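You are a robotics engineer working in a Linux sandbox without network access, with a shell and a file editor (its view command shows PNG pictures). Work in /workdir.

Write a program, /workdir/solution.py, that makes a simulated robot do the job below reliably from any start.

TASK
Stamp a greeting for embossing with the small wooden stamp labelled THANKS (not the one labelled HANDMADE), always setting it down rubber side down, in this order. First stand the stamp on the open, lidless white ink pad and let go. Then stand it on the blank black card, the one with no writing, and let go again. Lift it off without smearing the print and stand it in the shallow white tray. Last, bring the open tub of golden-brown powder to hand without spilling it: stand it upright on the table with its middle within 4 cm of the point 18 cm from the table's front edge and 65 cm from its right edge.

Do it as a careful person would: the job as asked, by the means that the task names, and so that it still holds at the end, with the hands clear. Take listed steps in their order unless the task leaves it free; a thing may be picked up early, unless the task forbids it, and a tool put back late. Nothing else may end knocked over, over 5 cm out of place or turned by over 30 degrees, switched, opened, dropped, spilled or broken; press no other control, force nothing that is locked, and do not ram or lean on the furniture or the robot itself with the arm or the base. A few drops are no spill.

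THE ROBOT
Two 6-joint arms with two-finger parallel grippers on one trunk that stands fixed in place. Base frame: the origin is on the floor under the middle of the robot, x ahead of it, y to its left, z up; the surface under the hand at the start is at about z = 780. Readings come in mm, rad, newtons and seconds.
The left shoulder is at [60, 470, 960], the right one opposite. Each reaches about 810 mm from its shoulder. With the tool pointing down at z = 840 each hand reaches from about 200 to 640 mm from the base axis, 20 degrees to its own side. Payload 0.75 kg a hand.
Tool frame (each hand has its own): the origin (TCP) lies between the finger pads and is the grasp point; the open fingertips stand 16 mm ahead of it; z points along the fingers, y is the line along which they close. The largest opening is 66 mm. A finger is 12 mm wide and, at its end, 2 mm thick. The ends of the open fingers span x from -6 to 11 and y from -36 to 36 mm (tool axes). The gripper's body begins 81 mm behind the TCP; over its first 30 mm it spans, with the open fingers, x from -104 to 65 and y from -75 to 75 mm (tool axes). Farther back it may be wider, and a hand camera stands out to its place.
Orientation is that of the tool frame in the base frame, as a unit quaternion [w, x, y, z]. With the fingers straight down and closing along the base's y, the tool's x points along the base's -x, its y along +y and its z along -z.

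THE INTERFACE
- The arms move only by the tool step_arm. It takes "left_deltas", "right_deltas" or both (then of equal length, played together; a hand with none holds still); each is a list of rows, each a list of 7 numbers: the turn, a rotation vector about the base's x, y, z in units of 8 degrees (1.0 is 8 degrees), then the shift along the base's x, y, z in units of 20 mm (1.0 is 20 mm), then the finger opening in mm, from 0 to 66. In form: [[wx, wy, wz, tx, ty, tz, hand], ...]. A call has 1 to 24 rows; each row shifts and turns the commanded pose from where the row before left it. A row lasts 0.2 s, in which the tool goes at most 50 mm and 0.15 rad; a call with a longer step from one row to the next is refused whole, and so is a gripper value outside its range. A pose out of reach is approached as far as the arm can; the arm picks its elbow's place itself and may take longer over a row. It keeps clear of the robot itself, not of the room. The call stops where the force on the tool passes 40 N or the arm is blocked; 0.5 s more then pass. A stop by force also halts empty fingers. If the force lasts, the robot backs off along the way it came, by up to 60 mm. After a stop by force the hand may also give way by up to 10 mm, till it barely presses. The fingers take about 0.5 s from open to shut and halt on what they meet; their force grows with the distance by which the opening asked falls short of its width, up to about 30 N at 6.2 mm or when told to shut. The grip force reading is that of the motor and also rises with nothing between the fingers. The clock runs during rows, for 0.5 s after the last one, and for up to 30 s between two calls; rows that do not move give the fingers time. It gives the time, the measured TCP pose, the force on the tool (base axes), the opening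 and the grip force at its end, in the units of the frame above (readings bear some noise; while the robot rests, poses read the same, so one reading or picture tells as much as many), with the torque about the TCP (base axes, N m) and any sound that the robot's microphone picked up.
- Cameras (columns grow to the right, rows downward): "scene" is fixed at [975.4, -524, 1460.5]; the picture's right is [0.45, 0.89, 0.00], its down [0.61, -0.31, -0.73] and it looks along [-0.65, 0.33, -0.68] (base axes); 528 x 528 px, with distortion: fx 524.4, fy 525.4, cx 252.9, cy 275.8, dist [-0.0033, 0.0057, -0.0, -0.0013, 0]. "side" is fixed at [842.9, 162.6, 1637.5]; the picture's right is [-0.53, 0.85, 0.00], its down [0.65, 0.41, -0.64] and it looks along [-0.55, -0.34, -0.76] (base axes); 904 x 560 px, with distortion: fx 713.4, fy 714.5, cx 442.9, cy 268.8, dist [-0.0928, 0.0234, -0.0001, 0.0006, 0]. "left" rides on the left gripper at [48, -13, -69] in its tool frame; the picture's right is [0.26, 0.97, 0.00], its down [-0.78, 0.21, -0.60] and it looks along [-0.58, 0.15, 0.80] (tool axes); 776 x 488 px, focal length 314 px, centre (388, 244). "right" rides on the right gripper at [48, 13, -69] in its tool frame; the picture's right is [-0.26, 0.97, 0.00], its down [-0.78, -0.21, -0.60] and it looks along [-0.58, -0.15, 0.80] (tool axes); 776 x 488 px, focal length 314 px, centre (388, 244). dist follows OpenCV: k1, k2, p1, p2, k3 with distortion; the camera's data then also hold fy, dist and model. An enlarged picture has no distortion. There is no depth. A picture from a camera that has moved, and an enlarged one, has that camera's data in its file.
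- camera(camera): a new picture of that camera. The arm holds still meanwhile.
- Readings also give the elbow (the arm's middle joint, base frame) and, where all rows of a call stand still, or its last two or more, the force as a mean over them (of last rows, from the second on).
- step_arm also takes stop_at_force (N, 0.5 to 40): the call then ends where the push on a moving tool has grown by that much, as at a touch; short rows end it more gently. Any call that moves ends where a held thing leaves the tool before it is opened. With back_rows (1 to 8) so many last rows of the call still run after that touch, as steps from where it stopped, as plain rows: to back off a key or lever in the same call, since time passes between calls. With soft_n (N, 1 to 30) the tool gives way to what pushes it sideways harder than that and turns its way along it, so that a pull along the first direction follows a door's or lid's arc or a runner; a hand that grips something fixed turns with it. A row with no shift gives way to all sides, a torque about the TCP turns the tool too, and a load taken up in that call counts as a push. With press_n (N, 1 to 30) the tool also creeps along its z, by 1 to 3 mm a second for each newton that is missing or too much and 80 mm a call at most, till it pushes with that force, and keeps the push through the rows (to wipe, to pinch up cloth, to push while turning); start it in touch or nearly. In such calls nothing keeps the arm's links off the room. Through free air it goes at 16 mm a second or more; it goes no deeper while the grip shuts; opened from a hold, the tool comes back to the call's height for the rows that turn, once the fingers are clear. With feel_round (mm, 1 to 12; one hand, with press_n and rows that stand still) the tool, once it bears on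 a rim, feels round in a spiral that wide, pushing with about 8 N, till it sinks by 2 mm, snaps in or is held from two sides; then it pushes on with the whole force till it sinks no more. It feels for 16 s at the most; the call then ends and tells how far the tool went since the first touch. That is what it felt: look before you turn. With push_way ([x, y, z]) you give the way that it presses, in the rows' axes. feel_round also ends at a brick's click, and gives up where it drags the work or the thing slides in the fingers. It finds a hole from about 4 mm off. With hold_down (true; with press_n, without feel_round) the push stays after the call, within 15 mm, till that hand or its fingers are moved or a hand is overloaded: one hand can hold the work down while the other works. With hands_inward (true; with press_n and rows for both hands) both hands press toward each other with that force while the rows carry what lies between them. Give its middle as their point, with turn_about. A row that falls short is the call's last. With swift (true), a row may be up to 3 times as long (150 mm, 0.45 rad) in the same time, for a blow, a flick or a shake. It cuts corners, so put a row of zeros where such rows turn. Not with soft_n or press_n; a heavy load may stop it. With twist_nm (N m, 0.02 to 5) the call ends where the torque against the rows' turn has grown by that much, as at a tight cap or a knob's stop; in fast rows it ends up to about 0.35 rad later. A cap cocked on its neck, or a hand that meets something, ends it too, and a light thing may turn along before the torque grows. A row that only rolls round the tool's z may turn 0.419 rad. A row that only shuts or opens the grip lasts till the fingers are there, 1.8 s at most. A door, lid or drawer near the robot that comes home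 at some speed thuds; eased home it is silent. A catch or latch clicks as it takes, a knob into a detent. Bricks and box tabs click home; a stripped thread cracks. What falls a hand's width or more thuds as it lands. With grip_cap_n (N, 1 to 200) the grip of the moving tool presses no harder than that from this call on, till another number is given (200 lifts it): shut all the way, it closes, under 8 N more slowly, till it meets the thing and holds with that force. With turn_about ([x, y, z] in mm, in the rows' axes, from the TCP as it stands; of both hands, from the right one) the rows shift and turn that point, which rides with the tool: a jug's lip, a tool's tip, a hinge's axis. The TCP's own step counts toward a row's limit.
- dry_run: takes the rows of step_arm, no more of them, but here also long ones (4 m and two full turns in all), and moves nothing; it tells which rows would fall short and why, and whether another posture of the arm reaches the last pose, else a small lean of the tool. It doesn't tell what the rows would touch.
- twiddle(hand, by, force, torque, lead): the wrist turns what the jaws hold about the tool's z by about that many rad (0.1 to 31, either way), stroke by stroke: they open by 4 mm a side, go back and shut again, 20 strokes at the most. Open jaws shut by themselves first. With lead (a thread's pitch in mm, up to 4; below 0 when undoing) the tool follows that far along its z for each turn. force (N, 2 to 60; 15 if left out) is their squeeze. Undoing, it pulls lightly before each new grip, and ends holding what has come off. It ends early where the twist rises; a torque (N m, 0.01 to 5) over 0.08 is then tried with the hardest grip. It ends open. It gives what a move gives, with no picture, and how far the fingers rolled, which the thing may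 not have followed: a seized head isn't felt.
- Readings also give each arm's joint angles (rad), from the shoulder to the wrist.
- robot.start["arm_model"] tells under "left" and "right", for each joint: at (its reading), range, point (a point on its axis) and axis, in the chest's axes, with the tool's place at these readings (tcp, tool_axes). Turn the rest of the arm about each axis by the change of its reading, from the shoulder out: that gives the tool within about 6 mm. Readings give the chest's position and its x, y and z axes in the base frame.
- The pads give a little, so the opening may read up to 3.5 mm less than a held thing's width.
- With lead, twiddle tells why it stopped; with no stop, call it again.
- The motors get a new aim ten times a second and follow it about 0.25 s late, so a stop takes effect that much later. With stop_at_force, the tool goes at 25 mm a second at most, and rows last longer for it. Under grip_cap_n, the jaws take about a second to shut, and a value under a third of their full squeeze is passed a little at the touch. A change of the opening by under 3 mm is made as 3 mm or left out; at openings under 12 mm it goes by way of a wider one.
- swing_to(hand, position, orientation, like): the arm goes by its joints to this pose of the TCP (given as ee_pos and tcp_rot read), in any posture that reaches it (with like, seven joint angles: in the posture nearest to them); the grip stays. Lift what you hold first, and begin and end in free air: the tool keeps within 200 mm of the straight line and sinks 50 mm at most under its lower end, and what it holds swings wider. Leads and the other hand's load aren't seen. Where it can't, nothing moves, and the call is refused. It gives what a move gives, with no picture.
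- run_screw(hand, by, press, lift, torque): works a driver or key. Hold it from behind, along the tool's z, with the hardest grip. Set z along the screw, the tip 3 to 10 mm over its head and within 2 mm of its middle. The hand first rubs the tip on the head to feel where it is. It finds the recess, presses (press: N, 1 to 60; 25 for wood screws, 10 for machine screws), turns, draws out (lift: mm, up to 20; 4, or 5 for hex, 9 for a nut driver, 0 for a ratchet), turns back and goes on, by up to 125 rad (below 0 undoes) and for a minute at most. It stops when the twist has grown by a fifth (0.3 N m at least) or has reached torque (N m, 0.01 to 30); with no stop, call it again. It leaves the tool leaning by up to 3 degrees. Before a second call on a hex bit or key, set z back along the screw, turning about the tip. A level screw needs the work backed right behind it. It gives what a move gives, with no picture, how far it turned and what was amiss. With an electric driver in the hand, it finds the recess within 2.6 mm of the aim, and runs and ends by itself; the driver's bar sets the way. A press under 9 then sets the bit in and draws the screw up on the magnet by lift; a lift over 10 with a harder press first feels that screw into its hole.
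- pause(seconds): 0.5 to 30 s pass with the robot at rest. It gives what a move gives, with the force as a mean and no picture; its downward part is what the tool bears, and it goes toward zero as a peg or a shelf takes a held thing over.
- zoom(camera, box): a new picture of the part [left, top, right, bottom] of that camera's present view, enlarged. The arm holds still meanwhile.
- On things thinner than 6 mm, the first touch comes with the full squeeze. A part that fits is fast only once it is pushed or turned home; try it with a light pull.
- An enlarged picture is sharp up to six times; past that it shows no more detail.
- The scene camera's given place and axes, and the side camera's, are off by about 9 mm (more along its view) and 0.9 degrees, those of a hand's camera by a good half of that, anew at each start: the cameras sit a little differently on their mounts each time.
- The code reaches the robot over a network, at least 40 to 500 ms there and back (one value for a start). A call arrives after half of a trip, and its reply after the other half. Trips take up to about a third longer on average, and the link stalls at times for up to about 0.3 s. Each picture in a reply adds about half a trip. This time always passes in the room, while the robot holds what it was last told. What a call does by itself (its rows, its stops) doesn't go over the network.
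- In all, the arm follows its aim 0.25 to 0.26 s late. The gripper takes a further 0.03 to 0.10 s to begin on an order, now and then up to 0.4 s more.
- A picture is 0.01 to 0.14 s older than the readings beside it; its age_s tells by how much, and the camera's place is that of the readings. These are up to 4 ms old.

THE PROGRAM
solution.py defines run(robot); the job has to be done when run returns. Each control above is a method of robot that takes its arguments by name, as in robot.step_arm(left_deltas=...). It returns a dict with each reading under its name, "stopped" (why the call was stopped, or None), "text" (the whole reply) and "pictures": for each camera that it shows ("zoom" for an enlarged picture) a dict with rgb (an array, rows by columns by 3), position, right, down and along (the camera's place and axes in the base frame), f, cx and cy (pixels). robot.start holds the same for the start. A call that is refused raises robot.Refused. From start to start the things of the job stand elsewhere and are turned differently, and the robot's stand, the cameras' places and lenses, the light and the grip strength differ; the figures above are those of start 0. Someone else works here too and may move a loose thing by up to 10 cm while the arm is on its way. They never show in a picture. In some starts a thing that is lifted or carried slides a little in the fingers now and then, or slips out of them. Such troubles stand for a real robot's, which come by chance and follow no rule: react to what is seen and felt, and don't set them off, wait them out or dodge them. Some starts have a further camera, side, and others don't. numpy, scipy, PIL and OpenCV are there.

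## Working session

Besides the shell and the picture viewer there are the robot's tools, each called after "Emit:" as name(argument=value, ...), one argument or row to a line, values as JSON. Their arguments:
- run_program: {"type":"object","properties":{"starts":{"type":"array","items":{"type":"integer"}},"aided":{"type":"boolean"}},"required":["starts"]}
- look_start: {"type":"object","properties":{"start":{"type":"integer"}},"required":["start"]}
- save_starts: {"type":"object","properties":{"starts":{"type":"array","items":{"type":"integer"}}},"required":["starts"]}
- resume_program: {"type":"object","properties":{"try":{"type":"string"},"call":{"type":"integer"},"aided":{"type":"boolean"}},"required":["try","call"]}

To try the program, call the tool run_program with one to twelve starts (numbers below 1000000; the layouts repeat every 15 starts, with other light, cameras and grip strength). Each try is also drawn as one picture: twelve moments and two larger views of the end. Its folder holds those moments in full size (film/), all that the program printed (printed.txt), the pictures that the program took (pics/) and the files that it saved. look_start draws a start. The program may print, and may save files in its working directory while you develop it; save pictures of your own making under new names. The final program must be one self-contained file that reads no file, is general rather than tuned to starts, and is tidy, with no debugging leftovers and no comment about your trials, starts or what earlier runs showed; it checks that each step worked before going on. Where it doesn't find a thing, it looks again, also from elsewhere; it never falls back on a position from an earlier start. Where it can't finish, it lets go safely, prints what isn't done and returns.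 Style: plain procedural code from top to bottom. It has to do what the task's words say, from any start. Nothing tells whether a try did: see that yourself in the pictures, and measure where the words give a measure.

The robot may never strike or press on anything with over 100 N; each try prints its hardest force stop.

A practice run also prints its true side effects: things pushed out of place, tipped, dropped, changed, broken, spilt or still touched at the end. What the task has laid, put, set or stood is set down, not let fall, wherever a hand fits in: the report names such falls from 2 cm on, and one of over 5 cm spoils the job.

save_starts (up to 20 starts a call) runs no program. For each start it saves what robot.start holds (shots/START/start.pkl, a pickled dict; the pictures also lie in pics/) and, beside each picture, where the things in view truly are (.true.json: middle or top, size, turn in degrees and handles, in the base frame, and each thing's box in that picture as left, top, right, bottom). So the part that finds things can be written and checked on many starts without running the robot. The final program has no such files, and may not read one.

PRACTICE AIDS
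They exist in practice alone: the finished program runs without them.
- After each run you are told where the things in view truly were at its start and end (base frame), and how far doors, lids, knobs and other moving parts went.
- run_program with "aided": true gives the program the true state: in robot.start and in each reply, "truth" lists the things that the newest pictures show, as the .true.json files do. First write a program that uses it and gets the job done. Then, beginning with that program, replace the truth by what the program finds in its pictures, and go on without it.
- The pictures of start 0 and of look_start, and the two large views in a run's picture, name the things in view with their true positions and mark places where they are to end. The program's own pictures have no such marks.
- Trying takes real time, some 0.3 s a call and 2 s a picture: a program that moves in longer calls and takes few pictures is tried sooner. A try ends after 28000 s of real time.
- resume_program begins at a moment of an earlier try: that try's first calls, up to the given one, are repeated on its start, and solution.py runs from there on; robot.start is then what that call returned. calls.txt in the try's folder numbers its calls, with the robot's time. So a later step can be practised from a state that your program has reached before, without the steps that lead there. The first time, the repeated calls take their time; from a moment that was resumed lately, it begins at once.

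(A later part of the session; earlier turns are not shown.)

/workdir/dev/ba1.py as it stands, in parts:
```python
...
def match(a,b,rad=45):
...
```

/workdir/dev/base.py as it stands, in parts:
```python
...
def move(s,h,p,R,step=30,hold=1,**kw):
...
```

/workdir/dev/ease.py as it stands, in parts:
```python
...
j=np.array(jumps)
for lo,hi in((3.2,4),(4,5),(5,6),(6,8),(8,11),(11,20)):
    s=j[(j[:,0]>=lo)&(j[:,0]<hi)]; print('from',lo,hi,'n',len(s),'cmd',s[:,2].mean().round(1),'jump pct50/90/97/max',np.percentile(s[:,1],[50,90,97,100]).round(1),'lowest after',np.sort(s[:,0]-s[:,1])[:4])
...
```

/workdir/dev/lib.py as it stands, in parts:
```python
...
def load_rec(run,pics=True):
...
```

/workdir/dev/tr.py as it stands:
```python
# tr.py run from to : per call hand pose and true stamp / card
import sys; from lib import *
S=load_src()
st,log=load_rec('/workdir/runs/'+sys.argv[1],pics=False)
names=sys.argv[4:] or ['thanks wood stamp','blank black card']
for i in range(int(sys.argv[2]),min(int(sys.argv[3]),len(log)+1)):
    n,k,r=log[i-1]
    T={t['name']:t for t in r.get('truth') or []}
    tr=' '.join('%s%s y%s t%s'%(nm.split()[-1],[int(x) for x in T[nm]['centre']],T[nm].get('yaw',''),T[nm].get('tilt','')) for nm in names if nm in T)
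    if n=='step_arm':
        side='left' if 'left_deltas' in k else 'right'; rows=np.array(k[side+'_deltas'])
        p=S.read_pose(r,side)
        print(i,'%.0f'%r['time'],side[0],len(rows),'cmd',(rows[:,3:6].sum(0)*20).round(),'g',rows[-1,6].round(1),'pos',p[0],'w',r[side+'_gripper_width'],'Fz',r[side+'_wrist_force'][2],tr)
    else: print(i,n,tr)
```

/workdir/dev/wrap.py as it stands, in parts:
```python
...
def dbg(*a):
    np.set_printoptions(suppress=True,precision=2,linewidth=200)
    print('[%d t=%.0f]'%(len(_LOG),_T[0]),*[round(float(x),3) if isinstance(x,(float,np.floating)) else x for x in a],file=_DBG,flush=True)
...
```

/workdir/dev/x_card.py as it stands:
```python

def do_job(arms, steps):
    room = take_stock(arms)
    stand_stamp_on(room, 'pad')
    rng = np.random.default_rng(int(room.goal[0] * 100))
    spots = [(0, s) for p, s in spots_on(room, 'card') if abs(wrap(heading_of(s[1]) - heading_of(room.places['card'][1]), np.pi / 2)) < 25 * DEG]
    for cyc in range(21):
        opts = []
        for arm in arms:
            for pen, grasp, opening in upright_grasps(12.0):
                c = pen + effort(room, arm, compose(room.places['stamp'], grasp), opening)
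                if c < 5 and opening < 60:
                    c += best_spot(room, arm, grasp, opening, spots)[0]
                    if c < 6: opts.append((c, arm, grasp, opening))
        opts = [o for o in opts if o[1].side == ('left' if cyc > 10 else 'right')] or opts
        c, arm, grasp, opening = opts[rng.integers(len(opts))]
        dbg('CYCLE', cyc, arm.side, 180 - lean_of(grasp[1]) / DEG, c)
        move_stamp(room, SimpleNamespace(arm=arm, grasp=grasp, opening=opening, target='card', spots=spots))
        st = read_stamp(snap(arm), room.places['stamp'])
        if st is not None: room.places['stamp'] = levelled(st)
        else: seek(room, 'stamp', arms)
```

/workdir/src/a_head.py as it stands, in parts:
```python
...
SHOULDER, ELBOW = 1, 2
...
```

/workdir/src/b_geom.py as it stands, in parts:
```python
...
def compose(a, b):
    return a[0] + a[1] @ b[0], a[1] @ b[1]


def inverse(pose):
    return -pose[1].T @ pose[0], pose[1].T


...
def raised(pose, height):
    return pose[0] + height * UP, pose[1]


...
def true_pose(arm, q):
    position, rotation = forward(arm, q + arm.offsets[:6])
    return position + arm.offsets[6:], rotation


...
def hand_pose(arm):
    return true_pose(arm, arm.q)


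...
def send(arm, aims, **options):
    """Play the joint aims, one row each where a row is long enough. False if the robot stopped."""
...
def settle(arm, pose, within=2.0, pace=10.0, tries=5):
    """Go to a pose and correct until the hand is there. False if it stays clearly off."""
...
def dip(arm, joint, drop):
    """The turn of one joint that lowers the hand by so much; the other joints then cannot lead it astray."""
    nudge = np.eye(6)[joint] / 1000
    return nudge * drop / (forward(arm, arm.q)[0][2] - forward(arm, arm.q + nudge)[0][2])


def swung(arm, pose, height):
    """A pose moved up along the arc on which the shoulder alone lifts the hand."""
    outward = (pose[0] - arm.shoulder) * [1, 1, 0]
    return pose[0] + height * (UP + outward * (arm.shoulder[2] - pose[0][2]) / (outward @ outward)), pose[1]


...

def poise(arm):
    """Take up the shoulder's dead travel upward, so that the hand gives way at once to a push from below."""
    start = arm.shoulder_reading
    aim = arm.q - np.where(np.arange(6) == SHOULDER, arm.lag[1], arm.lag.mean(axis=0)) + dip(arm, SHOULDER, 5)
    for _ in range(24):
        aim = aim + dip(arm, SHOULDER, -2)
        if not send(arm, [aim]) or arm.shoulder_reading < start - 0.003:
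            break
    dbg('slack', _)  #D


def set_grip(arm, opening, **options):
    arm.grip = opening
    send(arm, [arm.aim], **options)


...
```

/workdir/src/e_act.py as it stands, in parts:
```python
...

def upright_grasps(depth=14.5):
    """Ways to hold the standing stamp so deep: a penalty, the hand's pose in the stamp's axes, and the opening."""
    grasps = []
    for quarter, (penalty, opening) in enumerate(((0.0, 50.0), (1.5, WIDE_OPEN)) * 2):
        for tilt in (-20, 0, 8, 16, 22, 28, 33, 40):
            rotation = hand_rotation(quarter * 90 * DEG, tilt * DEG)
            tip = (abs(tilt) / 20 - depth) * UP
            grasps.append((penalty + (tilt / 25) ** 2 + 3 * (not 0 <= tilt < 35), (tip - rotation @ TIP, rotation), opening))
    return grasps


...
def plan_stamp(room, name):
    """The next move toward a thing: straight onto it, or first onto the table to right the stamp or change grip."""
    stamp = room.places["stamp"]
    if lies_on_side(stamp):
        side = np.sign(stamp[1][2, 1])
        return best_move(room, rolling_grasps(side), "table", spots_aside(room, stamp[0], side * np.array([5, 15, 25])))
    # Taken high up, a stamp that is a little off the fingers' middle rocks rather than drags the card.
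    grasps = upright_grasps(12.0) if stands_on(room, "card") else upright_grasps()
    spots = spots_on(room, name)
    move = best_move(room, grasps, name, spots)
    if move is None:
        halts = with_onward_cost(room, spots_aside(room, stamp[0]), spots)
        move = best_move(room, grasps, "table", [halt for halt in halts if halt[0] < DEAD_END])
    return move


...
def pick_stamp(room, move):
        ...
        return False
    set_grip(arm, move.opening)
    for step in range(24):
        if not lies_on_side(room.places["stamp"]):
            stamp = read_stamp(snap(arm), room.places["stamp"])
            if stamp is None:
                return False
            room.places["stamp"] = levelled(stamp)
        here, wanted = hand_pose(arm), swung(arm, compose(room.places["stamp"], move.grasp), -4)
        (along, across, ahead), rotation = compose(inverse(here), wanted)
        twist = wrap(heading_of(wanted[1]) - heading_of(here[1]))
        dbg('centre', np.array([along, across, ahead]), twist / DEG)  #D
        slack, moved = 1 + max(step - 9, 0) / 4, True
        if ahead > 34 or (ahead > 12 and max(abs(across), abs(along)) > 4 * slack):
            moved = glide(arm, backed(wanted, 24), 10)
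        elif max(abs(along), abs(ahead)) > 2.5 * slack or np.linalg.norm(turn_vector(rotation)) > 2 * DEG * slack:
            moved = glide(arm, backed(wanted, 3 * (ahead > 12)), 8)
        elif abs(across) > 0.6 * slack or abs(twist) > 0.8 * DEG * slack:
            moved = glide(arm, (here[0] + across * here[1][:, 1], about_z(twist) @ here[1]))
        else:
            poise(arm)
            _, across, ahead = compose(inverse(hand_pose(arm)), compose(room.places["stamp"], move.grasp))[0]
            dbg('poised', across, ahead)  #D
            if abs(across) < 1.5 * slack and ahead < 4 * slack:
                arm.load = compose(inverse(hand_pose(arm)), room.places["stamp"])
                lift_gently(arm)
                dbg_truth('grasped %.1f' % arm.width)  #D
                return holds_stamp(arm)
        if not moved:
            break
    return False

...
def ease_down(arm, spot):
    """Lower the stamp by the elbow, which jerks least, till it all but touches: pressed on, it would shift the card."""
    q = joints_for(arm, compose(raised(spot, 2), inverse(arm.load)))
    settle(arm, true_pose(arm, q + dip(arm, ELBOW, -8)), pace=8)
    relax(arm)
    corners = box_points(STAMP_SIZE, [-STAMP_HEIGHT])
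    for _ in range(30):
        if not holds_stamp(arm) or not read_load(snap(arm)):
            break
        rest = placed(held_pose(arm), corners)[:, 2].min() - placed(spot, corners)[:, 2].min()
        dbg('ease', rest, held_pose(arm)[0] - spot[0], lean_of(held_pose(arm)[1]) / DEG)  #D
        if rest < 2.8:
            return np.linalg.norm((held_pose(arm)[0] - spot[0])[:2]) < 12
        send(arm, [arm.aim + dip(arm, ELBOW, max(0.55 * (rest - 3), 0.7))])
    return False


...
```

```bash
cd /workdir/dev && sed -i 's/for lo,hi in((3.2,4)/for lo,hi in((2.7,4)/' ease.py && python3 ease.py ../runs/021_* | head -16; python3 var2.py 0 ../runs/021_* | cut -c1-200 | awk '{print}' | sed 's/centred.*before//' ;  grep -n "STOP\|MOVED\|SOUND\|d False" ../runs/021_start*/dbg.txt | cut -c1-220; python3 cardlog.py 021_start8 021_start16 | awk '$0 !~ /max (0|1)\.0/' | cut -c1-170
```

```text
from 2.7 4 n 38 cmd 0.8 jump pct50/90/97/max [0.6 1.7 2.  2.7] lowest after [0.58 1.15 1.35 1.4 ]
from 4 5 n 29 cmd 0.8 jump pct50/90/97/max [1.4 2.8 3.3 3.9] lowest after [0.95 1.31 1.66 1.95]
from 5 6 n 22 cmd 1.1 jump pct50/90/97/max [1.6 2.7 2.9 3.2] lowest after [2.42 2.49 2.59 2.86]
from 6 8 n 33 cmd 2.0 jump pct50/90/97/max [1.8 3.6 3.7 4.8] lowest after [1.95 3.31 3.68 3.82]
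from 8 11 n 42 cmd 3.2 jump pct50/90/97/max [2.6 4.  6.  6.3] lowest after [2.61 3.31 3.84 4.47]
from 11 20 n 7 cmd 5.2 jump pct50/90/97/max [4.7 6.4 6.8 7. ] lowest after [ 5.11  6.85  9.1  10.15]
39
true h -2 0.9 n 2 est 1.2 card mean/max 0.2 0.2 stamp 0.5 1.0 yaw 0.5 1.0
true h 0.9 1.9 n 12 est 1.6 card mean/max 0.2 0.5 stamp 0.3 1.0 yaw 0.1 1.0
true h 1.9 2.9 n 21 est 2.4 card mean/max 0.4 1.1 stamp 1.0 2.2 yaw 0.3 3.0
true h 2.9 3.9 n 4 est 2.6 card mean/max 0.9 1.2 stamp 1.7 2.2 yaw 0.2 1.0
true - est [-1.41 -0.69 -0.09  0.75  0.91]
[2.1 2.4 0.9 1.4 3.  0.6] ('021_start8', 232)
[2.  2.4 0.5 1.  1.  0.3] ('021_start16', 110)
[2.7 2.4 0.5 1.  1.  0.4] ('021_start16', 410)
[0.6 0.4 0.2 0.  1.  1.9] ('021_start16', 832)
V0 16 128 r  [-0.  -0.4 -8.6] after [ 0.5 -0.2 -8.1] stamp [0. 0.] yaw 0.0 card [0. 0.] in lift [0. 0.]
V0 16 170 r  [ -0.9  -0.2 -10.7] after [  0.    0.4 -10.5] stamp [0. 0.] yaw 0.0 card [0. 0.] in lift [0. 0.]
V0 16 206 r  [ -0.6  -0.3 -12.6] after [ -1.9  -0.7 -10.3] stamp [-1.2 -0.7] yaw 0.0 card [0. 0.] in lift [0. 0.]
V0 16 244 r  [  2.    0.9 -13.2] after [  1.4  -0.6 -10.6] stamp [0. 0.] yaw 0.0 card [0. 0.] in lift [0. 0.]
V0 16 275 r  [  0.7  -0.2 -11.6] after [  0.9  -0.6 -10.7] stamp [0. 0.] yaw 0.0 card [0. 0.] in lift [0. 0.]
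V0 16 314 r  [ -0.2   0.8 -11.6] after [-1.3 -0.  -8.6] stamp [-1.   0.2] yaw -1.0 card [0. 0.] in lift [0. 0.]
V0 16 356 r  [  0.9  -1.4 -10.5] after [ 0.7 -1.  -9.7] stamp [-0.2 -1. ] yaw 0.0 card [0. 0.] in lift [0. 0.]
V0 16 393 r  [ -1.3   0.2 -11.1] after [ -1.5  -0.8 -10.4] stamp [0. 0.] yaw 0.0 card [0. 0.] in lift [0. 0.]
V0 16 431 r  [  1.4   0.6 -14.8] after [  1.4   0.7 -13.6] stamp [0.2 1. ] yaw -1.0 card [0. 0.] in lift [0. 0.]
V0 16 466 r  [  2.9   0.6 -12.2] after [  2.8   0.9 -11.1] stamp [0.5 1.9] yaw 0.0 card [0. 0.] in lift [0. 0.]
V0 16 520 l  [ -0.6  -0.4 -10. ] after [-0.7  0.8 -7.1] stamp [0.2 1. ] yaw 0.0 card [0. 0.] in lift [0. 0.]
V0 16 561 l  [  1.4  -0.9 -15.4] after [  0.9  -0.8 -12.4] stamp [-0.1 -1. ] yaw 0.0 card [0. 0.] in lift [0. 0.]
V0 16 613 l  [ -0.5   0.4 -10.8] after [ 0.1  1.2 -7.9] stamp [-0.3  1. ] yaw 0.0 card [0. 0.] in lift [0. 0.]
V0 16 641 l  [ 1.5 -0.2 -9.6] after [ 1.3  0.6 -7.3] stamp [-0.2  1. ] yaw 0.0 card [0. 0.] in lift [0. 0.]
V0 16 680 l  [ 2.3  0.3 -9.6] after [ 2.  -0.2 -9.2] stamp [0. 0.] yaw -2.0 card [-0.4  0.4] in lift [0. 0.]
V0 16 718 l  [ -1.5   0.9 -16.1] after [ -2.6   0.9 -15.3] stamp [-0.6  1.9] yaw 0.0 card [-0.3  1. ] in lift [0. 0.]
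V0 16 765 l  [ -0.4   0.2 -10.1] after [-0.4 -1.3 -8.7] stamp [-0.7 -1.2] yaw 0.0 card [0. 0.] in lift [0. 0.]
V0 16 812 l  [  0.7   0.1 -11.3] after [  1.3   0.9 -10.3] stamp [0. 0.] yaw 0.0 card [0. 0.] in lift [0. 0.]
V0 16 848 l  [  2.4   0.  -10.6] after [ 1.2  0.1 -7.5] stamp [-0.9  0.4] yaw 0.0 card [0. 0.] in lift [0. 0.]
V0 16 884 l  [  2.2   0.9 -12.3] after [ 0.9 -0.2 -9.9] stamp [0. 0.] yaw -1.0 card [-0.1 -0.5] in lift [0. 0.]
V0 8 131 r  [  0.   -0.4 -12.6] after [  0.4   0.3 -10.8] stamp [0. 0.] yaw 0.0 card [0. 0.] in lift [0. 0.]
V0 8 179 r  [ -0.4  -0.4 -11.9] after [  0.7   0.1 -10.6] stamp [0. 0.] yaw 0.0 card [0. 0.] in lift [0. 0.]
V0 8 215 r  [ 2.1  0.1 -9.3] after [ 2.1  0.2 -8.3] stamp [-0.7 -1.3] yaw 0.0 card [0. 0.] in lift [0. 0.]
V0 8 254 r  [  0.3  -0.7 -10.5] after [ 0.5  0.2 -8.6] stamp [0. 0.] yaw 0.0 card [0. 0.] in lift [0. 0.]
V0 8 304 r  [ 0.9  0.1 -7.3] after [ 0.9 -0.3 -6.4] stamp [ 0.3 -1. ] yaw 0.0 card [0. 0.] in lift [0. 0.]
V0 8 338 r  [ 1.   0.4 -9.3] after [ 1.3  0.5 -7.5] stamp [-0.3  1. ] yaw 0.0 card [0. 0.] in lift [0. 0.]
V0 8 360 r  [-1.  -0.6 -9.5] after [-0.4  0.1 -8.2] stamp [0. 0.] yaw -1.0 card [0. 0.] in lift [0. 0.]
V0 8 404 r  [  0.8  -0.8 -10. ] after [ 1.1 -0.3 -9. ] stamp [0. 0.] yaw 0.0 card [0. 0.] in lift [0. 0.]
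V0 8 440 r  [  0.   -0.2 -10. ] after [ 0.2  0.9 -7.9] stamp [0.7 1.2] yaw -1.0 card [0. 0.] in lift [0. 0.]
V0 8 483 r  [ 0.8 -0.6 -9.9] after [ 0.5 -0.3 -9.1] stamp [-1.  -0.3] yaw 0.0 card [0. 0.] in lift [0. 0.]
V0 8 540 l  [-0.5 -1.5 -9.9] after [-0.3 -0.8 -8.7] stamp [1.  0.3] yaw 0.0 card [0. 0.] in lift [0. 0.]
V0 8 578 l  [ 0.7 -0.3 -8.7] after [ 0.4 -0.8 -8. ] stamp [0. 0.] yaw 0.0 card [0. 0.] in lift [0. 0.]
V0 8 625 l  [ 0.2  0.2 -8.5] after [ 1.1  0.1 -6. ] stamp [0.3 1. ] yaw -1.0 card [0. 0.] in lift [0. 0.]
V0 8 666 l  [ 0.2 -0.6 -9.6] after [ 0.6 -0.3 -8.6] stamp [ 1.  -0.2] yaw 0.0 card [0. 0.] in lift [0. 0.]
V0 8 705 l  [ 0.5 -0.2 -9.4] after [ 1.8  0.  -5.8] stamp [0.2 1. ] yaw 0.0 card [0. 0.] in lift [0. 0.]
V0 8 744 l  [  0.7  -0.1 -13. ] after [ 2.3  0.7 -9.2] stamp [0.6 1.9] yaw 0.0 card [0.1 0.5] in lift [0. 0.]
V0 8 783 l  [  0.4  -1.2 -10.5] after [ 2.7 -0.7 -5.5] stamp [0. 0.] yaw 0.0 card [0. 0.] in lift [0. 0.]
V0 8 824 l  [ -2.8  -0.4 -10.9] after [-1.2 -0.1 -8.6] stamp [0. 0.] yaw 0.0 card [0. 0.] in lift [0. 0.]
V0 8 866 l  [ -0.1   0.4 -11.3] after [ 0.9 -1.  -9.3] stamp [ 1.3 -0.7] yaw -1.0 card [0. 0.] in lift [0. 0.]
V0 8 905 l  [  0.2   0.7 -13.5] after [  0.1   1.2 -12. ] stamp [0.4 2.2] yaw 0.0 card [0. 0.] in lift [0. 0.]
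../runs/021_start16/dbg.txt:561:[618 t=643] STOPPED stopped in row 4 (left hand): the held thing left the tool; the commanded pose is now the measured one
../runs/021_start16/dbg.txt:562:[618 t=643] # delivered False TRUE [355.0, -16.0, 794.0] -102.0 0
../runs/021_start8/dbg.txt:297:[342 t=432] MOVED blank black card [347.0, -69.0, 780.0] None [343.0, -62.0, 780.0] None
../runs/021_start8/dbg.txt:298:[343 t=432] STOPPED stopped in row 4 (right hand): the held thing left the tool; the commanded pose is now the measured one
../runs/021_start8/dbg.txt:299:[343 t=432] # delivered False TRUE [346.0, -57.0, 794.0] -26.0 0
../runs/021_start8/dbg.txt:631:[710 t=835] STOPPED stopped in row 4 (left hand): the held thing left the tool; the commanded pose is now the measured one
../runs/021_start8/dbg.txt:632:[710 t=835] # delivered False TRUE [352.0, -65.0, 794.0] -72.0 0
021_start8
  233 r open card [-0.5  -0.75] max 2.0 stamp [350. -69. 796.] [-1. -1. -2.] 3.0 tilt 2 0
  343  card [-3.75  6.5 ] max 85.0 stamp [349. -65. 802.] [-3.  8. -8.] -9.0 tilt 0 0
  710  card [0.25 1.  ] max 82.0 stamp [351. -69. 799.] [ 1.  4. -5.] 4.0 tilt 1 0
021_start16
  618  card [1.25 1.25] max 3.0 stamp [351. -21. 801.] [ 4.  5. -7.] 5.0 tilt 1 0
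```

```bash
cd /workdir/dev && python3 tr.py 021_start8 338 345 | cut -c1-160; python3 tr.py 021_start8 705 712 | cut -c1-160; python3 tr.py 021_start16 613 620 | cut -c1-160; python3 - <<'E'
import re,glob,numpy as np
for run in sorted(glob.glob('/workdir/runs/01[3-7]_*')+glob.glob('/workdir/runs/02*')):
    try: L=open(run+'/dbg.txt').read().split('\n')
    except: continue
    g=0;out=[];n=0
    for l in L:
        m=re.match(r'\[(\d+) t=(\d+)\] (.*)',l)
        if not m: continue
        if '# grasped' in l: g=int(m[1]); n+=1
        s=re.match(r'slid \[(.*?)\] \[(.*?)\]',m[3])
        if s:
            v=np.array(s[1].split(),float)
            if abs(v[2])>2.6: out.append('+%d slid %.0f'%(int(m[1])-g,v[2]))
        if 'left the tool' in l: out.append('@%s LEFT'%m[1])
    print(run[14:],n,out)
E
```

```text
338 424 r 1 cmd [0. 0. 2.] g 50.0 pos [348.7 -69.3 812. ] w 49.8 Fz -6.7 stamp[348, -68, 794] y-17.0 t0 card[347, -69, 780] y t
339 427 r 1 cmd [0. 0. 0.] g 0.0 pos [349.  -69.3 813.8] w 27.7 Fz -0.5 stamp[348, -67, 794] y-17.0 t1 card[347, -69, 780] y t
340 428 r 4 cmd [1. 2. 9.] g 0.0 pos [350.  -67.4 821.4] w 27.7 Fz -7.6 stamp[349, -65, 801] y-17.0 t0 card[347, -69, 780] y t
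341 430 r 1 cmd [0. 0. 0.] g 0.0 pos [350.1 -67.2 821.8] w 26.9 Fz -7.1 stamp[349, -65, 802] y-17.0 t0 card[347, -69, 780] y t
342 camera stamp[349, -65, 802] y-17.0 t0 card[347, -69, 780] y t
343 432 r 4 cmd [ 0.  1. 23.] g 0.0 pos [350.5 -67.2 843.2] w 0.0 Fz 0.6 stamp[346, -57, 794] y-26.0 t0 card[343, -62, 780] y t
344 434 r 1 cmd [0. 0. 0.] g 8.0 pos [350.5 -67.3 843.1] w 8.0 Fz 0.9 stamp[346, -57, 794] y-26.0 t0 card[343, -62, 780] y t
705 826 l 1 cmd [ 0. -0.  2.] g 50.0 pos [357.4 -53.6 815.1] w 49.8 Fz -7.3 stamp[350, -68, 794] y-76.0 t0 card[341, -60, 780] y t
706 829 l 1 cmd [0. 0. 0.] g 0.0 pos [357.9 -54.6 818.6] w 27.7 Fz -0.3 stamp[351, -68, 794] y-76.0 t1 card[341, -60, 780] y t
707 831 l 4 cmd [ 1. -1.  9.] g 0.0 pos [358.4 -54.5 822.7] w 27.7 Fz -9.3 stamp[352, -68, 798] y-76.0 t1 card[341, -60, 780] y t
708 832 l 1 cmd [0. 0. 0.] g 0.0 pos [357.8 -55.1 823.5] w 26.9 Fz -6.7 stamp[351, -69, 799] y-76.0 t1 card[341, -60, 780] y t
709 camera stamp[351, -69, 799] y-76.0 t1 card[341, -60, 780] y t
710 835 l 4 cmd [-1. -0. 20.] g 0.0 pos [357.7 -56.3 844.1] w 0.0 Fz 1.5 stamp[352, -65, 794] y-72.0 t0 card[341, -59, 780] y t
711 836 l 1 cmd [0. 0. 0.] g 8.0 pos [357.9 -55.9 844. ] w 8.0 Fz -1.6 stamp[352, -65, 794] y-72.0 t0 card[341, -59, 780] y t
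613 636 l 1 cmd [ 0. -0.  2.] g 50.0 pos [354.5  -3.5 811.7] w 49.9 Fz -8.5 stamp[349, -19, 794] y-107.0 t0 card[351, -20, 780] y t
614 639 l 1 cmd [0. 0. 0.] g 0.0 pos [355.   -4.3 814.5] w 27.8 Fz -1.8 stamp[350, -19, 794] y-107.0 t1 card[351, -20, 780] y t
615 640 l 4 cmd [ 1. -2.  9.] g 0.0 pos [356.1  -5.5 821.3] w 27.8 Fz -8.2 stamp[351, -20, 801] y-107.0 t1 card[351, -20, 780] y t
616 641 l 1 cmd [0. 0. 0.] g 0.0 pos [356.5  -5.8 821.7] w 26.9 Fz -6.5 stamp[351, -21, 801] y-107.0 t1 card[351, -20, 780] y t
617 camera stamp[351, -21, 801] y-107.0 t1 card[351, -20, 780] y t
618 643 l 4 cmd [ 0. -0. 18.] g 0.0 pos [357.4  -4.9 839.2] w 0.0 Fz 1.7 stamp[355, -16, 794] y-102.0 t0 card[352, -19, 780] y t
619 644 l 1 cmd [0. 0. 0.] g 8.0 pos [357.4  -4.9 839.1] w 8.0 Fz 0.2 stamp[355, -16, 794] y-102.0 t0 card[352, -19, 780] y t
013_start0 3 []
013_start10 3 ['+1 slid 3']
013_start11 3 ['+1 slid -5', '+5 slid -12', '+10 slid -6', '@189 LEFT', '@210 LEFT']
013_start12 3 ['@181 LEFT']
013_start13 3 ['+9 slid -4']
013_start4 3 ['+7 slid -4', '@192 LEFT']
013_start8 3 ['+1 slid -3']
013_start9 3 ['+10 slid -12']
014_start14 0 []
014_start16 3 ['+1 slid 3']
014_start18 4 []
014_start24 3 []
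015_start16 12 ['+1 slid -4', '+1 slid -4', '+1 slid -4', '+1 slid -5', '+1 slid -5', '+1 slid -5', '+1 slid -8', '+1 slid -4']
015_start4 12 ['+1 slid -4', '+6 slid -6', '+1 slid -3', '+1 slid -4', '+1 slid -11', '+1 slid -6', '+1 slid -6', '+5 slid -3', '+1 slid -5', '+1 slid -8', '+1 slid -4']
015_start8 12 ['+1 slid -8', '+1 slid -6', '+1 slid -4', '+1 slid -8', '+1 slid -3', '+1 slid -3', '+1 slid -3', '+1 slid -3']
016_start16 20 ['+1 slid -6', '@174 LEFT', '+1 slid -8', '+1 slid -5', '@303 LEFT', '+1 slid -4', '+1 slid -5', '+1 slid -3', '+1 slid -5', '+1 slid -3', '+1 slid -6', '+3 slid -3', '+1 slid -3', '+8 slid -3', '+1 slid -5', '+1 slid -5', '+1 slid -5', '+1 slid -6', '+1 slid -8', '@877 LEFT', '+1 slid -3', '+1 slid -3']
016_start4 20 ['+1 slid -4', '+1 slid -3', '+4 slid -3', '+1 slid -4', '+1 slid -6', '+1 slid -9', '+1 slid -6', '+1 slid -8', '+1 slid -5', '+1 slid -7', '+1 slid -6', '+1 slid -6', '+1 slid -7', '+1 slid -4', '+1 slid -3', '+1 slid -5', '+1 slid -6']
017_start16 22 ['+7 slid -4', '+1 slid -18', '+1 slid -9', '+4 slid -4', '+1 slid -3', '+5 slid -3']
017_start8 22 ['+5 slid -8', '@91 LEFT', '+4 slid -4', '+1 slid 3', '+3 slid -4']
020_start16 22 ['@101 LEFT', '+6 slid -3', '+1 slid -3']
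020_start8 22 ['+1 slid -3', '+1 slid -17', '@632 LEFT', '+15 slid -8', '+1 slid -4', '@894 LEFT']
021_start16 22 ['+3 slid -3', '@618 LEFT', '+1 slid -3', '+7 slid -8', '+7 slid -4', '+1 slid -3']
021_start8 22 ['@343 LEFT', '+1 slid -4', '@710 LEFT', '+1 slid -4', '+1 slid -4']
```

```bash
cd /workdir/dev && python3 - <<'E'
import sys,re,glob; from lib import *
for run in sorted(glob.glob('/workdir/runs/021_*')):
    st,log=load_rec(run,pics=False); prev=None; row=''
    for l in open(run+'/dbg.txt'):
        m=re.match(r'\[(\d+) t=\d+\] ease (\S+)',l)
        if m:
            e=int(m[1]); n,k,r=log[e-2]; side='left' if 'left_deltas' in k else 'right'; q=np.array(r[side+'_joint angles'])*1000
            if prev is None: row='%s %.1f'%(side[0],float(m[2]))
            else: row+=' >%.1f(s%+d e%+d w%+d)'%(float(m[2]),round(q[1]-prev[1]),round(q[3]-prev[3]),round(q[5]-prev[5]))
            prev=q
        elif 'delivered' in l and prev is not None: print(row); prev=None
E
```

```text
r 8.6 >8.4(s+0 e+1 w+4) >4.6(s+0 e+14 w-2) >2.0(s+0 e+9 w-4)
r 7.7 >7.1(s+0 e+1 w+0) >4.7(s+0 e+7 w+0) >3.3(s+0 e+7 w+0) >2.6(s+0 e+4 w-3)
r 7.8 >7.7(s+0 e+2 w+6) >5.6(s+0 e+8 w+0) >2.9(s+0 e+11 w-6) >2.7(s+0 e+0 w+2)
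r 8.4 >7.9(s+0 e+2 w+0) >7.3(s+0 e+3 w+2) >3.7(s+0 e+14 w-2) >2.0(s+0 e+7 w-2)
r 9.4 >8.0(s+0 e+5 w-1) >4.5(s+0 e+13 w-4) >3.6(s+0 e+3 w+2) >1.6(s+0 e+7 w-2)
r 8.2 >5.8(s+0 e+11 w+0) >5.7(s-1 e+2 w-2) >3.9(s+0 e+7 w+0) >3.5(s+0 e+1 w+0) >2.6(s+0 e+4 w+2)
r 9.6 >7.4(s+0 e+9 w-2) >5.2(s+0 e+9 w-1) >3.7(s+0 e+5 w+0) >3.9(s+0 e+2 w-2) >3.6(s+0 e+0 w+2) >3.5(s+0 e+0 w+0) >1.8(s+0 e+5 w+0)
r 9.8 >6.6(s+0 e+14 w-11) >5.3(s+0 e+6 w+2) >4.9(s+0 e+1 w+0) >2.5(s+0 e+9 w-5)
r 9.4 >8.2(s+0 e+5 w+2) >4.5(s+0 e+14 w-2) >2.9(s+0 e+7 w-3) >2.7(s+0 e+0 w+5)
r 9.2 >7.5(s+0 e+6 w-2) >3.8(s+0 e+15 w-5) >4.0(s+0 e+0 w+0) >3.6(s+0 e+2 w+1) >2.7(s+0 e+4 w+0)
r 8.7 >4.8(s+0 e+16 w-5) >4.5(s-1 e+2 w+0) >4.5(s+0 e+0 w+2) >4.0(s+0 e+1 w+0) >2.8(s+0 e+4 w+0) >2.8(s+0 e+2 w-2)
l 10.0 >7.4(s+0 e+10 w+2) >6.8(s+0 e+4 w+0) >5.4(s+0 e+5 w+0) >3.4(s+0 e+7 w+0) >3.0(s+0 e+3 w+0) >1.8(s+0 e+2 w+0)
l 18.1 >11.1(s-2 e+28 w-2) >5.1(s+0 e+23 w-5) >4.6(s+0 e+1 w+0) >3.7(s+0 e+4 w+0) >3.2(s-2 e+3 w+0) >1.1(s+0 e+7 w-4)
l 9.8 >9.1(s+0 e+2 w+2) >5.6(s+0 e+12 w+2) >3.0(s+0 e+7 w+0) >1.3(s+0 e+5 w-4)
l 10.2 >7.3(s+0 e+10 w-1) >5.2(s+0 e+9 w-2) >2.6(s+0 e+9 w-2)
l 13.4 >10.3(s+0 e+12 w-2) >6.4(s+0 e+16 w+0) >4.8(s+0 e+5 w+5) >4.8(s+0 e+0 w+0) >0.9(s+0 e+15 w-5)
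l 9.1 >7.2(s+0 e+8 w-2) >5.1(s-2 e+7 w+2) >5.1(s+0 e+0 w+2) >2.5(s+0 e+9 w-4)
l 10.7 >10.4(s+0 e+0 w+7) >7.1(s+0 e+12 w+2) >3.9(s+0 e+11 w-5) >3.3(s+0 e+2 w+1) >0.6(s+0 e+8 w-3)
l 13.8 >9.1(s-2 e+20 w-2) >8.9(s+0 e+1 w+4) >2.6(s+0 e+21 w-4)
l 8.6 >6.0(s+0 e+11 w-2) >3.7(s+0 e+7 w+0) >2.3(s+0 e+7 w-4)
r 8.3 >6.9(s+0 e+7 w+0) >5.0(s+0 e+7 w-2) >3.1(s+0 e+7 w-2) >2.9(s+0 e+1 w+0) >1.4(s+0 e+6 w-1)
r 10.3 >9.0(s+0 e+5 w+2) >5.0(s+0 e+17 w-5) >4.2(s+0 e+2 w+0) >2.5(s+0 e+7 w-2)
r 7.6 >5.9(s-2 e+4 w-7) >5.4(s+0 e+7 w+4) >4.9(s+0 e+1 w+0) >1.7(s+0 e+14 w-7)
r 8.5 >8.1(s+0 e+4 w+0) >3.3(s+0 e+21 w-6) >3.1(s+0 e+2 w+0) >2.1(s+0 e+1 w+0)
r 7.9 >6.1(s+0 e+8 w-4) >5.9(s+0 e+2 w+4) >4.2(s-2 e+7 w+0) >3.7(s+0 e+2 w+0) >2.4(s+0 e+7 w-4)
r 9.3 >8.8(s+0 e+2 w-3) >5.4(s+0 e+14 w+1) >3.5(s-2 e+7 w+0) >1.7(s+0 e+7 w-5)
r 10.5 >7.6(s+0 e+11 w-5) >6.3(s+0 e+5 w+0) >4.1(s+0 e+9 w+0) >2.6(s+0 e+7 w-3)
r 7.5 >5.1(s+0 e+12 w-7) >4.9(s+0 e+0 w+0) >4.9(s+0 e+2 w+7) >4.0(s+0 e+3 w+0) >2.3(s+0 e+9 w-7)
r 9.0 >6.9(s+0 e+8 w-1) >5.4(s+0 e+7 w+1) >4.2(s+0 e+4 w+0) >2.7(s+0 e+7 w-3)
r 9.1 >7.6(s+0 e+7 w-6) >5.8(s+0 e+7 w+0) >4.1(s+0 e+7 w+0) >3.1(s-2 e+5 w+0) >3.0(s+0 e+2 w+0) >2.6(s+0 e+2 w+0)
l 11.6 >6.8(s+0 e+14 w-2) >5.7(s+0 e+7 w+0) >2.4(s-2 e+11 w-3)
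l 10.8 >7.8(s-2 e+11 w-5) >4.7(s+0 e+8 w+0) >2.1(s+0 e+9 w-2)
l 10.8 >7.3(s+0 e+12 w-5) >5.8(s+0 e+4 w+0) >4.5(s+0 e+5 w+7) >4.3(s+0 e+0 w-2) >2.7(s+0 e+7 w-3)
l 9.3 >9.0(s+0 e+1 w-4) >4.7(s+0 e+14 w-2) >2.7(s+0 e+7 w-5)
l 8.6 >8.0(s-2 e+2 w+0) >6.7(s+0 e+3 w+2) >2.0(s+0 e+16 w-7)
l 9.4 >6.8(s+0 e+9 w-5) >6.0(s+0 e+2 w+0) >5.0(s+0 e+3 w+5) >3.2(s+0 e+4 w+0) >2.9(s-2 e+3 w+0) >1.4(s+0 e+7 w-5)
l 9.7 >6.7(s-2 e+11 w-2) >6.1(s+0 e+1 w+7) >4.6(s+0 e+4 w+0) >4.4(s+0 e+2 w-1) >1.3(s+0 e+10 w-7)
l 11.0 >10.1(s+0 e+4 w+2) >3.8(s+0 e+19 w-6) >3.4(s+0 e+3 w-1) >2.9(s+0 e+2 w+0) >2.7(s-2 e+0 w+0)
l 11.0 >10.2(s+0 e+1 w+5) >7.0(s-2 e+9 w+3) >3.3(s+0 e+12 w-5) >2.0(s+0 e+6 w-2)
```

```bash
cd /workdir && python3 - <<'E'
p='src/b_geom.py'; s=open(p).read()
a=s.index('def poise'); b=s.index('def set_grip')
s=s[:a]+'''def poise(arm, z):
    """Take up the shoulder's dead travel till the hand begins to rise and is above a height: it then cannot sink."""
    start = arm.shoulder_reading
    aim = arm.q - np.where(np.arange(6) == SHOULDER, arm.lag[1], arm.lag.mean(axis=0)) + dip(arm, SHOULDER, 5)
    for _ in range(24):
        aim = aim + dip(arm, SHOULDER, -2)
        if not send(arm, [aim]) or (arm.shoulder_reading < start - 0.003 and hand_pose(arm)[0][2] > z):
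            break
    dbg('slack', _)  #D


'''+s[b:]
open(p,'w').write(s)
p='src/e_act.py'; s=open(p).read()
s=s.replace('depth=14.5','depth=16.0').replace('upright_grasps(12.0)','upright_grasps(14.0)')
s=s.replace('''        here, wanted = hand_pose(arm), swung(arm, compose(room.places["stamp"], move.grasp), -4)
''','''        here, grasp = hand_pose(arm), compose(room.places["stamp"], move.grasp)
        wanted = swung(arm, grasp, -4.5)
''')
s=s.replace('''            poise(arm)
            _, across, ahead = compose(inverse(hand_pose(arm)), compose(room.places["stamp"], move.grasp))[0]
''','''            poise(arm, grasp[0][2] - 1.5)
            _, across, ahead = compose(inverse(hand_pose(arm)), grasp)[0]
''').replace('ahead < 4 * slack:','ahead < 2.5 * slack:')
s=s.replace('if rest < 2.8:','if rest < 3.6:').replace('max(0.55 * (rest - 3), 0.7)','max(0.5 * (rest - 4), 0.7)')
s=s.replace('''compose(raised(spot, 2), inverse(arm.load)))
    settle(arm, true_pose(arm, q + dip(arm, ELBOW, -8))''','''compose(raised(spot, 3), inverse(arm.load)))
    settle(arm, true_pose(arm, q + dip(arm, ELBOW, -7))''')
open(p,'w').write(s)
p='dev/x_card.py'; s=open(p).read().replace('upright_grasps(12.0)','upright_grasps(14.0)'); open(p,'w').write(s)
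E
dev/build.sh dev/x_card.py; sed -n '/^def pick_stamp/,/^def carry_stamp/p' src/e_act.py
```

```text
1426 solution.py
def pick_stamp(room, move):
    """Centre the fingers on the stamp by its label, so that they do not shift it, and lift it. True if it is held."""
    arm = move.arm
    use(room.arms, arm)
    if not travel(arm, backed(compose(room.places["stamp"], move.grasp), 60)):
        return False
    set_grip(arm, move.opening)
    for step in range(24):
        if not lies_on_side(room.places["stamp"]):
            stamp = read_stamp(snap(arm), room.places["stamp"])
            if stamp is None:
                return False
            room.places["stamp"] = levelled(stamp)
        here, grasp = hand_pose(arm), compose(room.places["stamp"], move.grasp)
        wanted = swung(arm, grasp, -4.5)
        (along, across, ahead), rotation = compose(inverse(here), wanted)
        twist = wrap(heading_of(wanted[1]) - heading_of(here[1]))
        dbg('centre', np.array([along, across, ahead]), twist / DEG)  #D
        slack, moved = 1 + max(step - 9, 0) / 4, True
        if ahead > 34 or (ahead > 12 and max(abs(across), abs(along)) > 4 * slack):
            moved = glide(arm, backed(wanted, 24), 10)
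        elif max(abs(along), abs(ahead)) > 2.5 * slack or np.linalg.norm(turn_vector(rotation)) > 2 * DEG * slack:
            moved = glide(arm, backed(wanted, 3 * (ahead > 12)), 8)
        elif abs(across) > 0.6 * slack or abs(twist) > 0.8 * DEG * slack:
            moved = glide(arm, (here[0] + across * here[1][:, 1], about_z(twist) @ here[1]))
        else:
            poise(arm, grasp[0][2] - 1.5)
            _, across, ahead = compose(inverse(hand_pose(arm)), grasp)[0]
            dbg('poised', across, ahead)  #D
            if abs(across) < 1.5 * slack and ahead < 2.5 * slack:
                arm.load = compose(inverse(hand_pose(arm)), room.places["stamp"])
                lift_gently(arm)
                dbg_truth('grasped %.1f' % arm.width)  #D
                return holds_stamp(arm)
        if not moved:
            break
    return False


def carry_stamp(room, arm, stamp):
```

Emit:
run_program(
  starts=[8,27],
  aided=true,
)

```text
start 8: the program ran to its end; ended at 1136 s after 1018 calls; force stops 0; side effects: none; picture: runs/022_start8/film.png
truly, at the start (base frame, mm): thanks wood stamp middle [373.0, -288.0, 793.0], turned -44.0 degrees; clear ink pad middle [288.0, -182.0, 787.0], turned -13.0 degrees; blank black card middle [350.0, -70.0, 780.0], its own corners [[315.0, -31.0, 780.0], [319.0, -113.0, 780.0], [385.0, -109.0, 780.0], [381.0, -27.0, 780.0]], 100% lying open; powder catch tray middle [379.0, 168.0, 791.0], turned 86.0 degrees; champagne powder tub middle [659.0, -328.0, 807.0], turned -93.0 degrees; table front strip top [325.0, -200.0, 780.0], turned -90.0 degrees; big dandelion stamp middle [579.0, 19.0, 788.0], turned -90.0 degrees; love stamp middle [568.0, 77.0, 788.0], turned -90.0 degrees; second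 dandelion stamp middle [580.0, 38.0, 788.0], turned -90.0 degrees; right clip middle [656.0, -381.0, 816.0], turned to 96.0 degrees (shut 0.0, open 95.0); powder spoon middle [500.0, -585.0, 787.0], turned 82.0 degrees; clear stamp sheet middle [608.0, 67.0, 786.0], turned -66.0 degrees; left clip middle [662.0, -277.0, 822.0], turned to 62.0 degrees (shut 0.0, open 95.0); wish stamp middle [626.0, 101.0, 788.0], turned -90.0 degrees; sage ink lid middle [620.0, 185.0, 793.0], turned -85.0 degrees; sage ink pad middle [620.0, 185.0, 787.0], turned -85.0 degrees
truly, at the end (base frame, mm): thanks wood stamp middle [350.0, -69.0, 794.0], turned -66.0 degrees; clear ink pad middle [288.0, -182.0, 787.0], turned -13.0 degrees; blank black card middle [344.0, -63.0, 780.0], its own corners [[307.0, -26.0, 780.0], [315.0, -107.0, 780.0], [381.0, -101.0, 780.0], [373.0, -19.0, 780.0]], 100% lying open; powder catch tray middle [379.0, 168.0, 791.0], turned 86.0 degrees; champagne powder tub middle [659.0, -328.0, 807.0], turned -93.0 degrees; table front strip top [325.0, -200.0, 780.0], turned -90.0 degrees; kraft gift tag middle [510.0, 415.0, 780.0], its own corners [[485.0, 441.0, 780.0], [490.0, 371.0, 780.0], [536.0, 375.0, 780.0], [531.0, 444.0, 780.0]], 100% lying open; powder spoon middle [500.0, -585.0, 787.0], turned 82.0 degrees; white gift tag middle [510.0, 525.0, 780.0], its own corners [[490.0, 555.0, 780.0], [484.0, 485.0, 780.0], [529.0, 481.0, 780.0], [535.0, 551.0, 780.0]], 100% lying open; blank cream card middle [515.0, 300.0, 780.0], its own corners [[485.0, 347.0, 780.0], [479.0, 257.0, 780.0], [545.0, 253.0, 780.0], [551.0, 342.0, 780.0]], 100% lying open; handmade wood stamp middle [610.0, 500.0, 793.0], turned -98.0 degrees; coral ink lid middle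 [620.0, 300.0, 793.0], turned -94.0 degrees; coral ink pad middle [620.0, 300.0, 787.0], turned -94.0 degrees; right clip middle [656.0, -381.0, 816.0], turned to 96.0 degrees (shut 0.0, open 95.0); heat tool middle [575.0, -701.0, 805.0], turned -82.0 degrees; fine brush middle [485.0, -760.0, 785.0], turned -88.0 degrees
truly, parts that move: right clip turns from 0 (shut) to 95 (open) degrees: 96 at the start, 96 to 96 on the way, 96 at the end; left clip turns from 0 (shut) to 95 (open) degrees: 62 at the start, 62 to 62 on the way, 62 at the end; heat tool switch slides from 0 (shut) to 8 (open) mm: 0 at the start, 0 to 0 on the way, 0 at the end
Not done: stand the stamp on the ink pad; stand it on the black card; stand it in the tray; fetch the tub.

start 27: the program ran to its end; ended at 1031 s after 976 calls; force stops 0; side effects: none; picture: runs/022_start27/film.png
truly, at the start (base frame, mm): thanks wood stamp middle [396.0, -235.0, 793.0], turned -78.0 degrees; clear ink pad middle [282.0, -78.0, 787.0], turned -172.0 degrees; blank black card middle [400.0, -20.0, 780.0], its own corners [[365.0, 19.0, 780.0], [369.0, -63.0, 780.0], [435.0, -59.0, 780.0], [431.0, 23.0, 780.0]], 100% lying open; powder catch tray middle [413.0, 159.0, 791.0], turned 139.0 degrees; champagne powder tub middle [600.0, -200.0, 807.0], turned -16.0 degrees; table front strip top [375.0, -150.0, 780.0], turned -90.0 degrees; left clip middle [551.0, -186.0, 822.0], turned to 62.0 degrees (shut 0.0, open 95.0); powder spoon middle [550.0, -535.0, 787.0], turned 82.0 degrees; right clip middle [650.0, -215.0, 816.0], turned to 96.0 degrees (shut 0.0, open 95.0); heat tool middle [625.0, -651.0, 805.0], turned -82.0 degrees; clear ink lid middle [750.0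, -530.0, 787.0], turned -90.0 degrees; thank you stamp middle [600.0, 119.0, 788.0], turned -90.0 degrees; love stamp middle [618.0, 127.0, 788.0], turned -90.0 degrees; fine brush middle [535.0, -710.0, 785.0], turned -88.0 degrees; big dandelion stamp middle [629.0, 69.0, 788.0], turned -90.0 degrees; second dandelion stamp middle [630.0, 88.0, 788.0], turned -90.0 degrees
truly, at the end (base frame, mm): thanks wood stamp middle [396.0, -18.0, 794.0], turned -17.0 degrees; clear ink pad middle [286.0, -75.0, 787.0], turned -172.0 degrees; blank black card middle [396.0, -22.0, 780.0], its own corners [[359.0, 16.0, 780.0], [367.0, -66.0, 780.0], [432.0, -59.0, 780.0], [424.0, 22.0, 780.0]], 100% lying open; powder catch tray middle [413.0, 159.0, 791.0], turned 139.0 degrees; champagne powder tub middle [600.0, -200.0, 807.0], turned -16.0 degrees; table front strip top [375.0, -150.0, 780.0], turned -90.0 degrees; kraft gift tag middle [560.0, 465.0, 780.0], its own corners [[535.0, 491.0, 780.0], [540.0, 421.0, 780.0], [586.0, 425.0, 780.0], [581.0, 494.0, 780.0]], 100% lying open; powder spoon middle [550.0, -535.0, 787.0], turned 82.0 degrees; blank cream card middle [565.0, 350.0, 780.0], its own corners [[535.0, 397.0, 780.0], [529.0, 307.0, 780.0], [595.0, 303.0, 780.0], [601.0, 392.0, 780.0]], 100% lying open; white gift tag middle [560.0, 575.0, 780.0], its own corners [[540.0, 605.0, 780.0], [534.0, 535.0, 780.0], [579.0, 531.0, 780.0], [585.0, 601.0, 780.0]], 100% lying open; heat tool switch middle [625.0, -654.0, 835.0], slid to 0.0 (shut 0.0, open 8.0); fine brush middle [535.0, -710.0, 785.0], turned -88.0 degrees; coral ink lid middle [670.0, 350.0, 793.0], turned -94.0 degrees; heat tool middle [625.0, -651.0, 805.0], turned -82.0 degrees; coral ink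 pad middle [670.0, 350.0, 787.0], turned -94.0 degrees; handmade wood stamp middle [660.0, 550.0, 793.0], turned -98.0 degrees
truly, parts that move: left clip turns from 0 (shut) to 95 (open) degrees: 62 at the start, 62 to 62 on the way, 62 at the end; right clip turns from 0 (shut) to 95 (open) degrees: 96 at the start, 96 to 96 on the way, 96 at the end; heat tool switch slides from 0 (shut) to 8 (open) mm: 0 at the start, 0 to 0 on the way, 0 at the end
Not done: stand the stamp on the ink pad; stand it on the black card; stand it in the tray; fetch the tub.
```

```bash
cd /workdir/dev && python3 ease.py ../runs/022_* | head -13; python3 var2.py 0 ../runs/022_* | sed 's/centred.*after//' | awk '$0 !~ /card \[0. 0.\] in lift \[0. 0.\]/'; python3 var2.py 0 ../runs/022_* | sed 's/.*after \[//; s/\].*//' | awk '{printf "%s ",$3}';echo;  grep -n "STOP\|MOVED\|SOUND\|d False" ../runs/022_start*/dbg.txt | cut -c1-220; python3 cardlog.py 022_start8 022_start27 | awk '$0 !~ /max (0|1)\.0/' | cut -c1-170; grep -c poised ../runs/022_*/dbg.txt
```

```text
from 2.7 4 n 25 cmd 0.8 jump pct50/90/97/max [0.4 1.7 2.2 2.6] lowest after [1.04 1.7  1.98 2.42]
from 4 5 n 51 cmd 0.8 jump pct50/90/97/max [0.2 1.6 2.  2.8] lowest after [1.29 2.63 2.7  2.92]
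from 5 6 n 23 cmd 1.1 jump pct50/90/97/max [1.1 1.7 1.9 2.1] lowest after [3.21 3.41 3.74 3.75]
from 6 8 n 56 cmd 1.8 jump pct50/90/97/max [1.3 3.1 4.1 4.2] lowest after [2.29 2.62 2.98 3.03]
from 8 11 n 58 cmd 3.2 jump pct50/90/97/max [1.8 3.1 4.2 4.9] lowest after [3.96 4.43 5.18 5.23]
from 11 20 n 3 cmd 5.2 jump pct50/90/97/max [1.  5.9 6.8 7.2] lowest after [ 6.59 10.06 13.77]
39
true h 0.9 1.9 n 2 est 1.2 card mean/max 0.2 0.5 stamp 1.0 1.0 yaw 0.0 0.0
true h 1.9 2.9 n 10 est 2.4 card mean/max 0.6 1.1 stamp 1.3 2.0 yaw 0.5 3.0
true h 2.9 3.9 n 21 est 3.2 card mean/max 0.6 1.0 stamp 1.1 2.0 yaw 0.2 1.0
true h 3.9 6 n 6 est 3.5 card mean/max 1.2 1.8 stamp 2.0 3.0 yaw 1.0 3.0
true - est [-0.23 -0.18  0.19  0.89  0.99]
[2.  2.4 0.9 1.4 3.  1.1] ('022_start8', 225)
V0 27 205 r  [ 3.2  1.4 -8.7] stamp [-0.8  1.2] yaw -1.0 card [-0.5  1.1] in lift [0. 0.]
V0 27 295 r  [  1.2   0.1 -12.8] stamp [ 0.8 -1.2] yaw 0.0 card [ 0.4 -0.6] in lift [0. 0.]
V0 27 607 l  [ -0.4  -2.6 -10.6] stamp [ 0.3 -3. ] yaw -1.0 card [ 0.6 -0.4] in lift [0. 0.]
V0 27 945 l  [ 0.6  0.8 -8.8] stamp [-0.3  1. ] yaw 0.0 card [0. 0.] in lift [-0.1  0.2]
V0 8 290 r  [  0.6   2.  -11.3] stamp [0.4 2.2] yaw 0.0 card [-0.1  0.2] in lift [0. 0.]
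V0 8 616 l  [ 3.1 -1.5 -9.9] stamp [ 1.3 -0.7] yaw -1.0 card [-0.9  1.3] in lift [0. 0.]
V0 8 735 l  [ 2.3  0.8 -7.9] stamp [-0.5  1.3] yaw -1.0 card [-0.6  1.1] in lift [0. 0.]
V0 8 911 l  [ 2.4  1.2 -9.4] stamp [0.8 1.8] yaw 0.0 card [0.1 0.8] in lift [0. 0.]
V0 8 954 l  [  0.7  -0.6 -12.8] stamp [ 1.2 -0.7] yaw 0.0 card [0. 0.] in lift [ 0.1 -0.2]
-9.3 -8.7 -11. -12.8 -10.5 -10.6 -10.9 -12.1 -11.9 -10.1 -10.6 -8.7 -9. -8.7 -9. -9.1 -11.8 -8.8 -13.5 -12.4 -10.5 -11.3 -10.9 -11.4 -10.3 -10.9 -11.4 -10.5 -9.9 -10.2 -9.2 -7.9 -8.9 -11.3 -9.3 -9.4 -12.8 -12.9 
../runs/022_start27/dbg.txt:51:[102 t=170] STOPPED stopped in row 3 (right hand): the held thing left the tool; the commanded pose is now the measured one
../runs/022_start27/dbg.txt:52:[102 t=170] # delivered False TRUE [285.0, -78.0, 808.0] 5.0 0
../runs/022_start27/dbg.txt:746:[802 t=848] STOPPED stopped in row 4 (left hand): the held thing left the tool; the commanded pose is now the measured one
../runs/022_start27/dbg.txt:747:[802 t=848] # delivered False TRUE [408.0, -23.0, 794.0] -1.0 0
../runs/022_start27/dbg.txt:771:[837 t=886] # delivered False TRUE [400.0, -27.0, 804.0] 4.0 2
022_start8
  226 r open card [-0.5  -0.75] max 2.0 stamp [349. -70. 796.] [-1. -1. -2.] 3.0 tilt 2 0
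  530 r open card [-1.5  1. ] max 2.0 stamp [350. -67. 798.] [-2.  1. -4.] -1.0 tilt 1 0
  617 l shut card [-0.5  1.5] max 2.0 stamp [349. -68. 794.] [ 1. -1.  0.] -1.0 tilt 0 1
  637 l open card [-1.  0.] max 2.0 stamp [348. -68. 798.] [-2.  1. -4.] 3.0 tilt 3 0
022_start27
  584 l open card [-1.5 -1. ] max 2.0 stamp [401. -24. 798.] [-2. -1. -4.] 1.0 tilt 2 0
  802  card [ 4.5  -0.25] max 7.0 stamp [402. -23. 802.] [ 6.  0. -8.] 6.0 tilt 2 0
../runs/022_start27/dbg.txt:24
../runs/022_start8/dbg.txt:27
```

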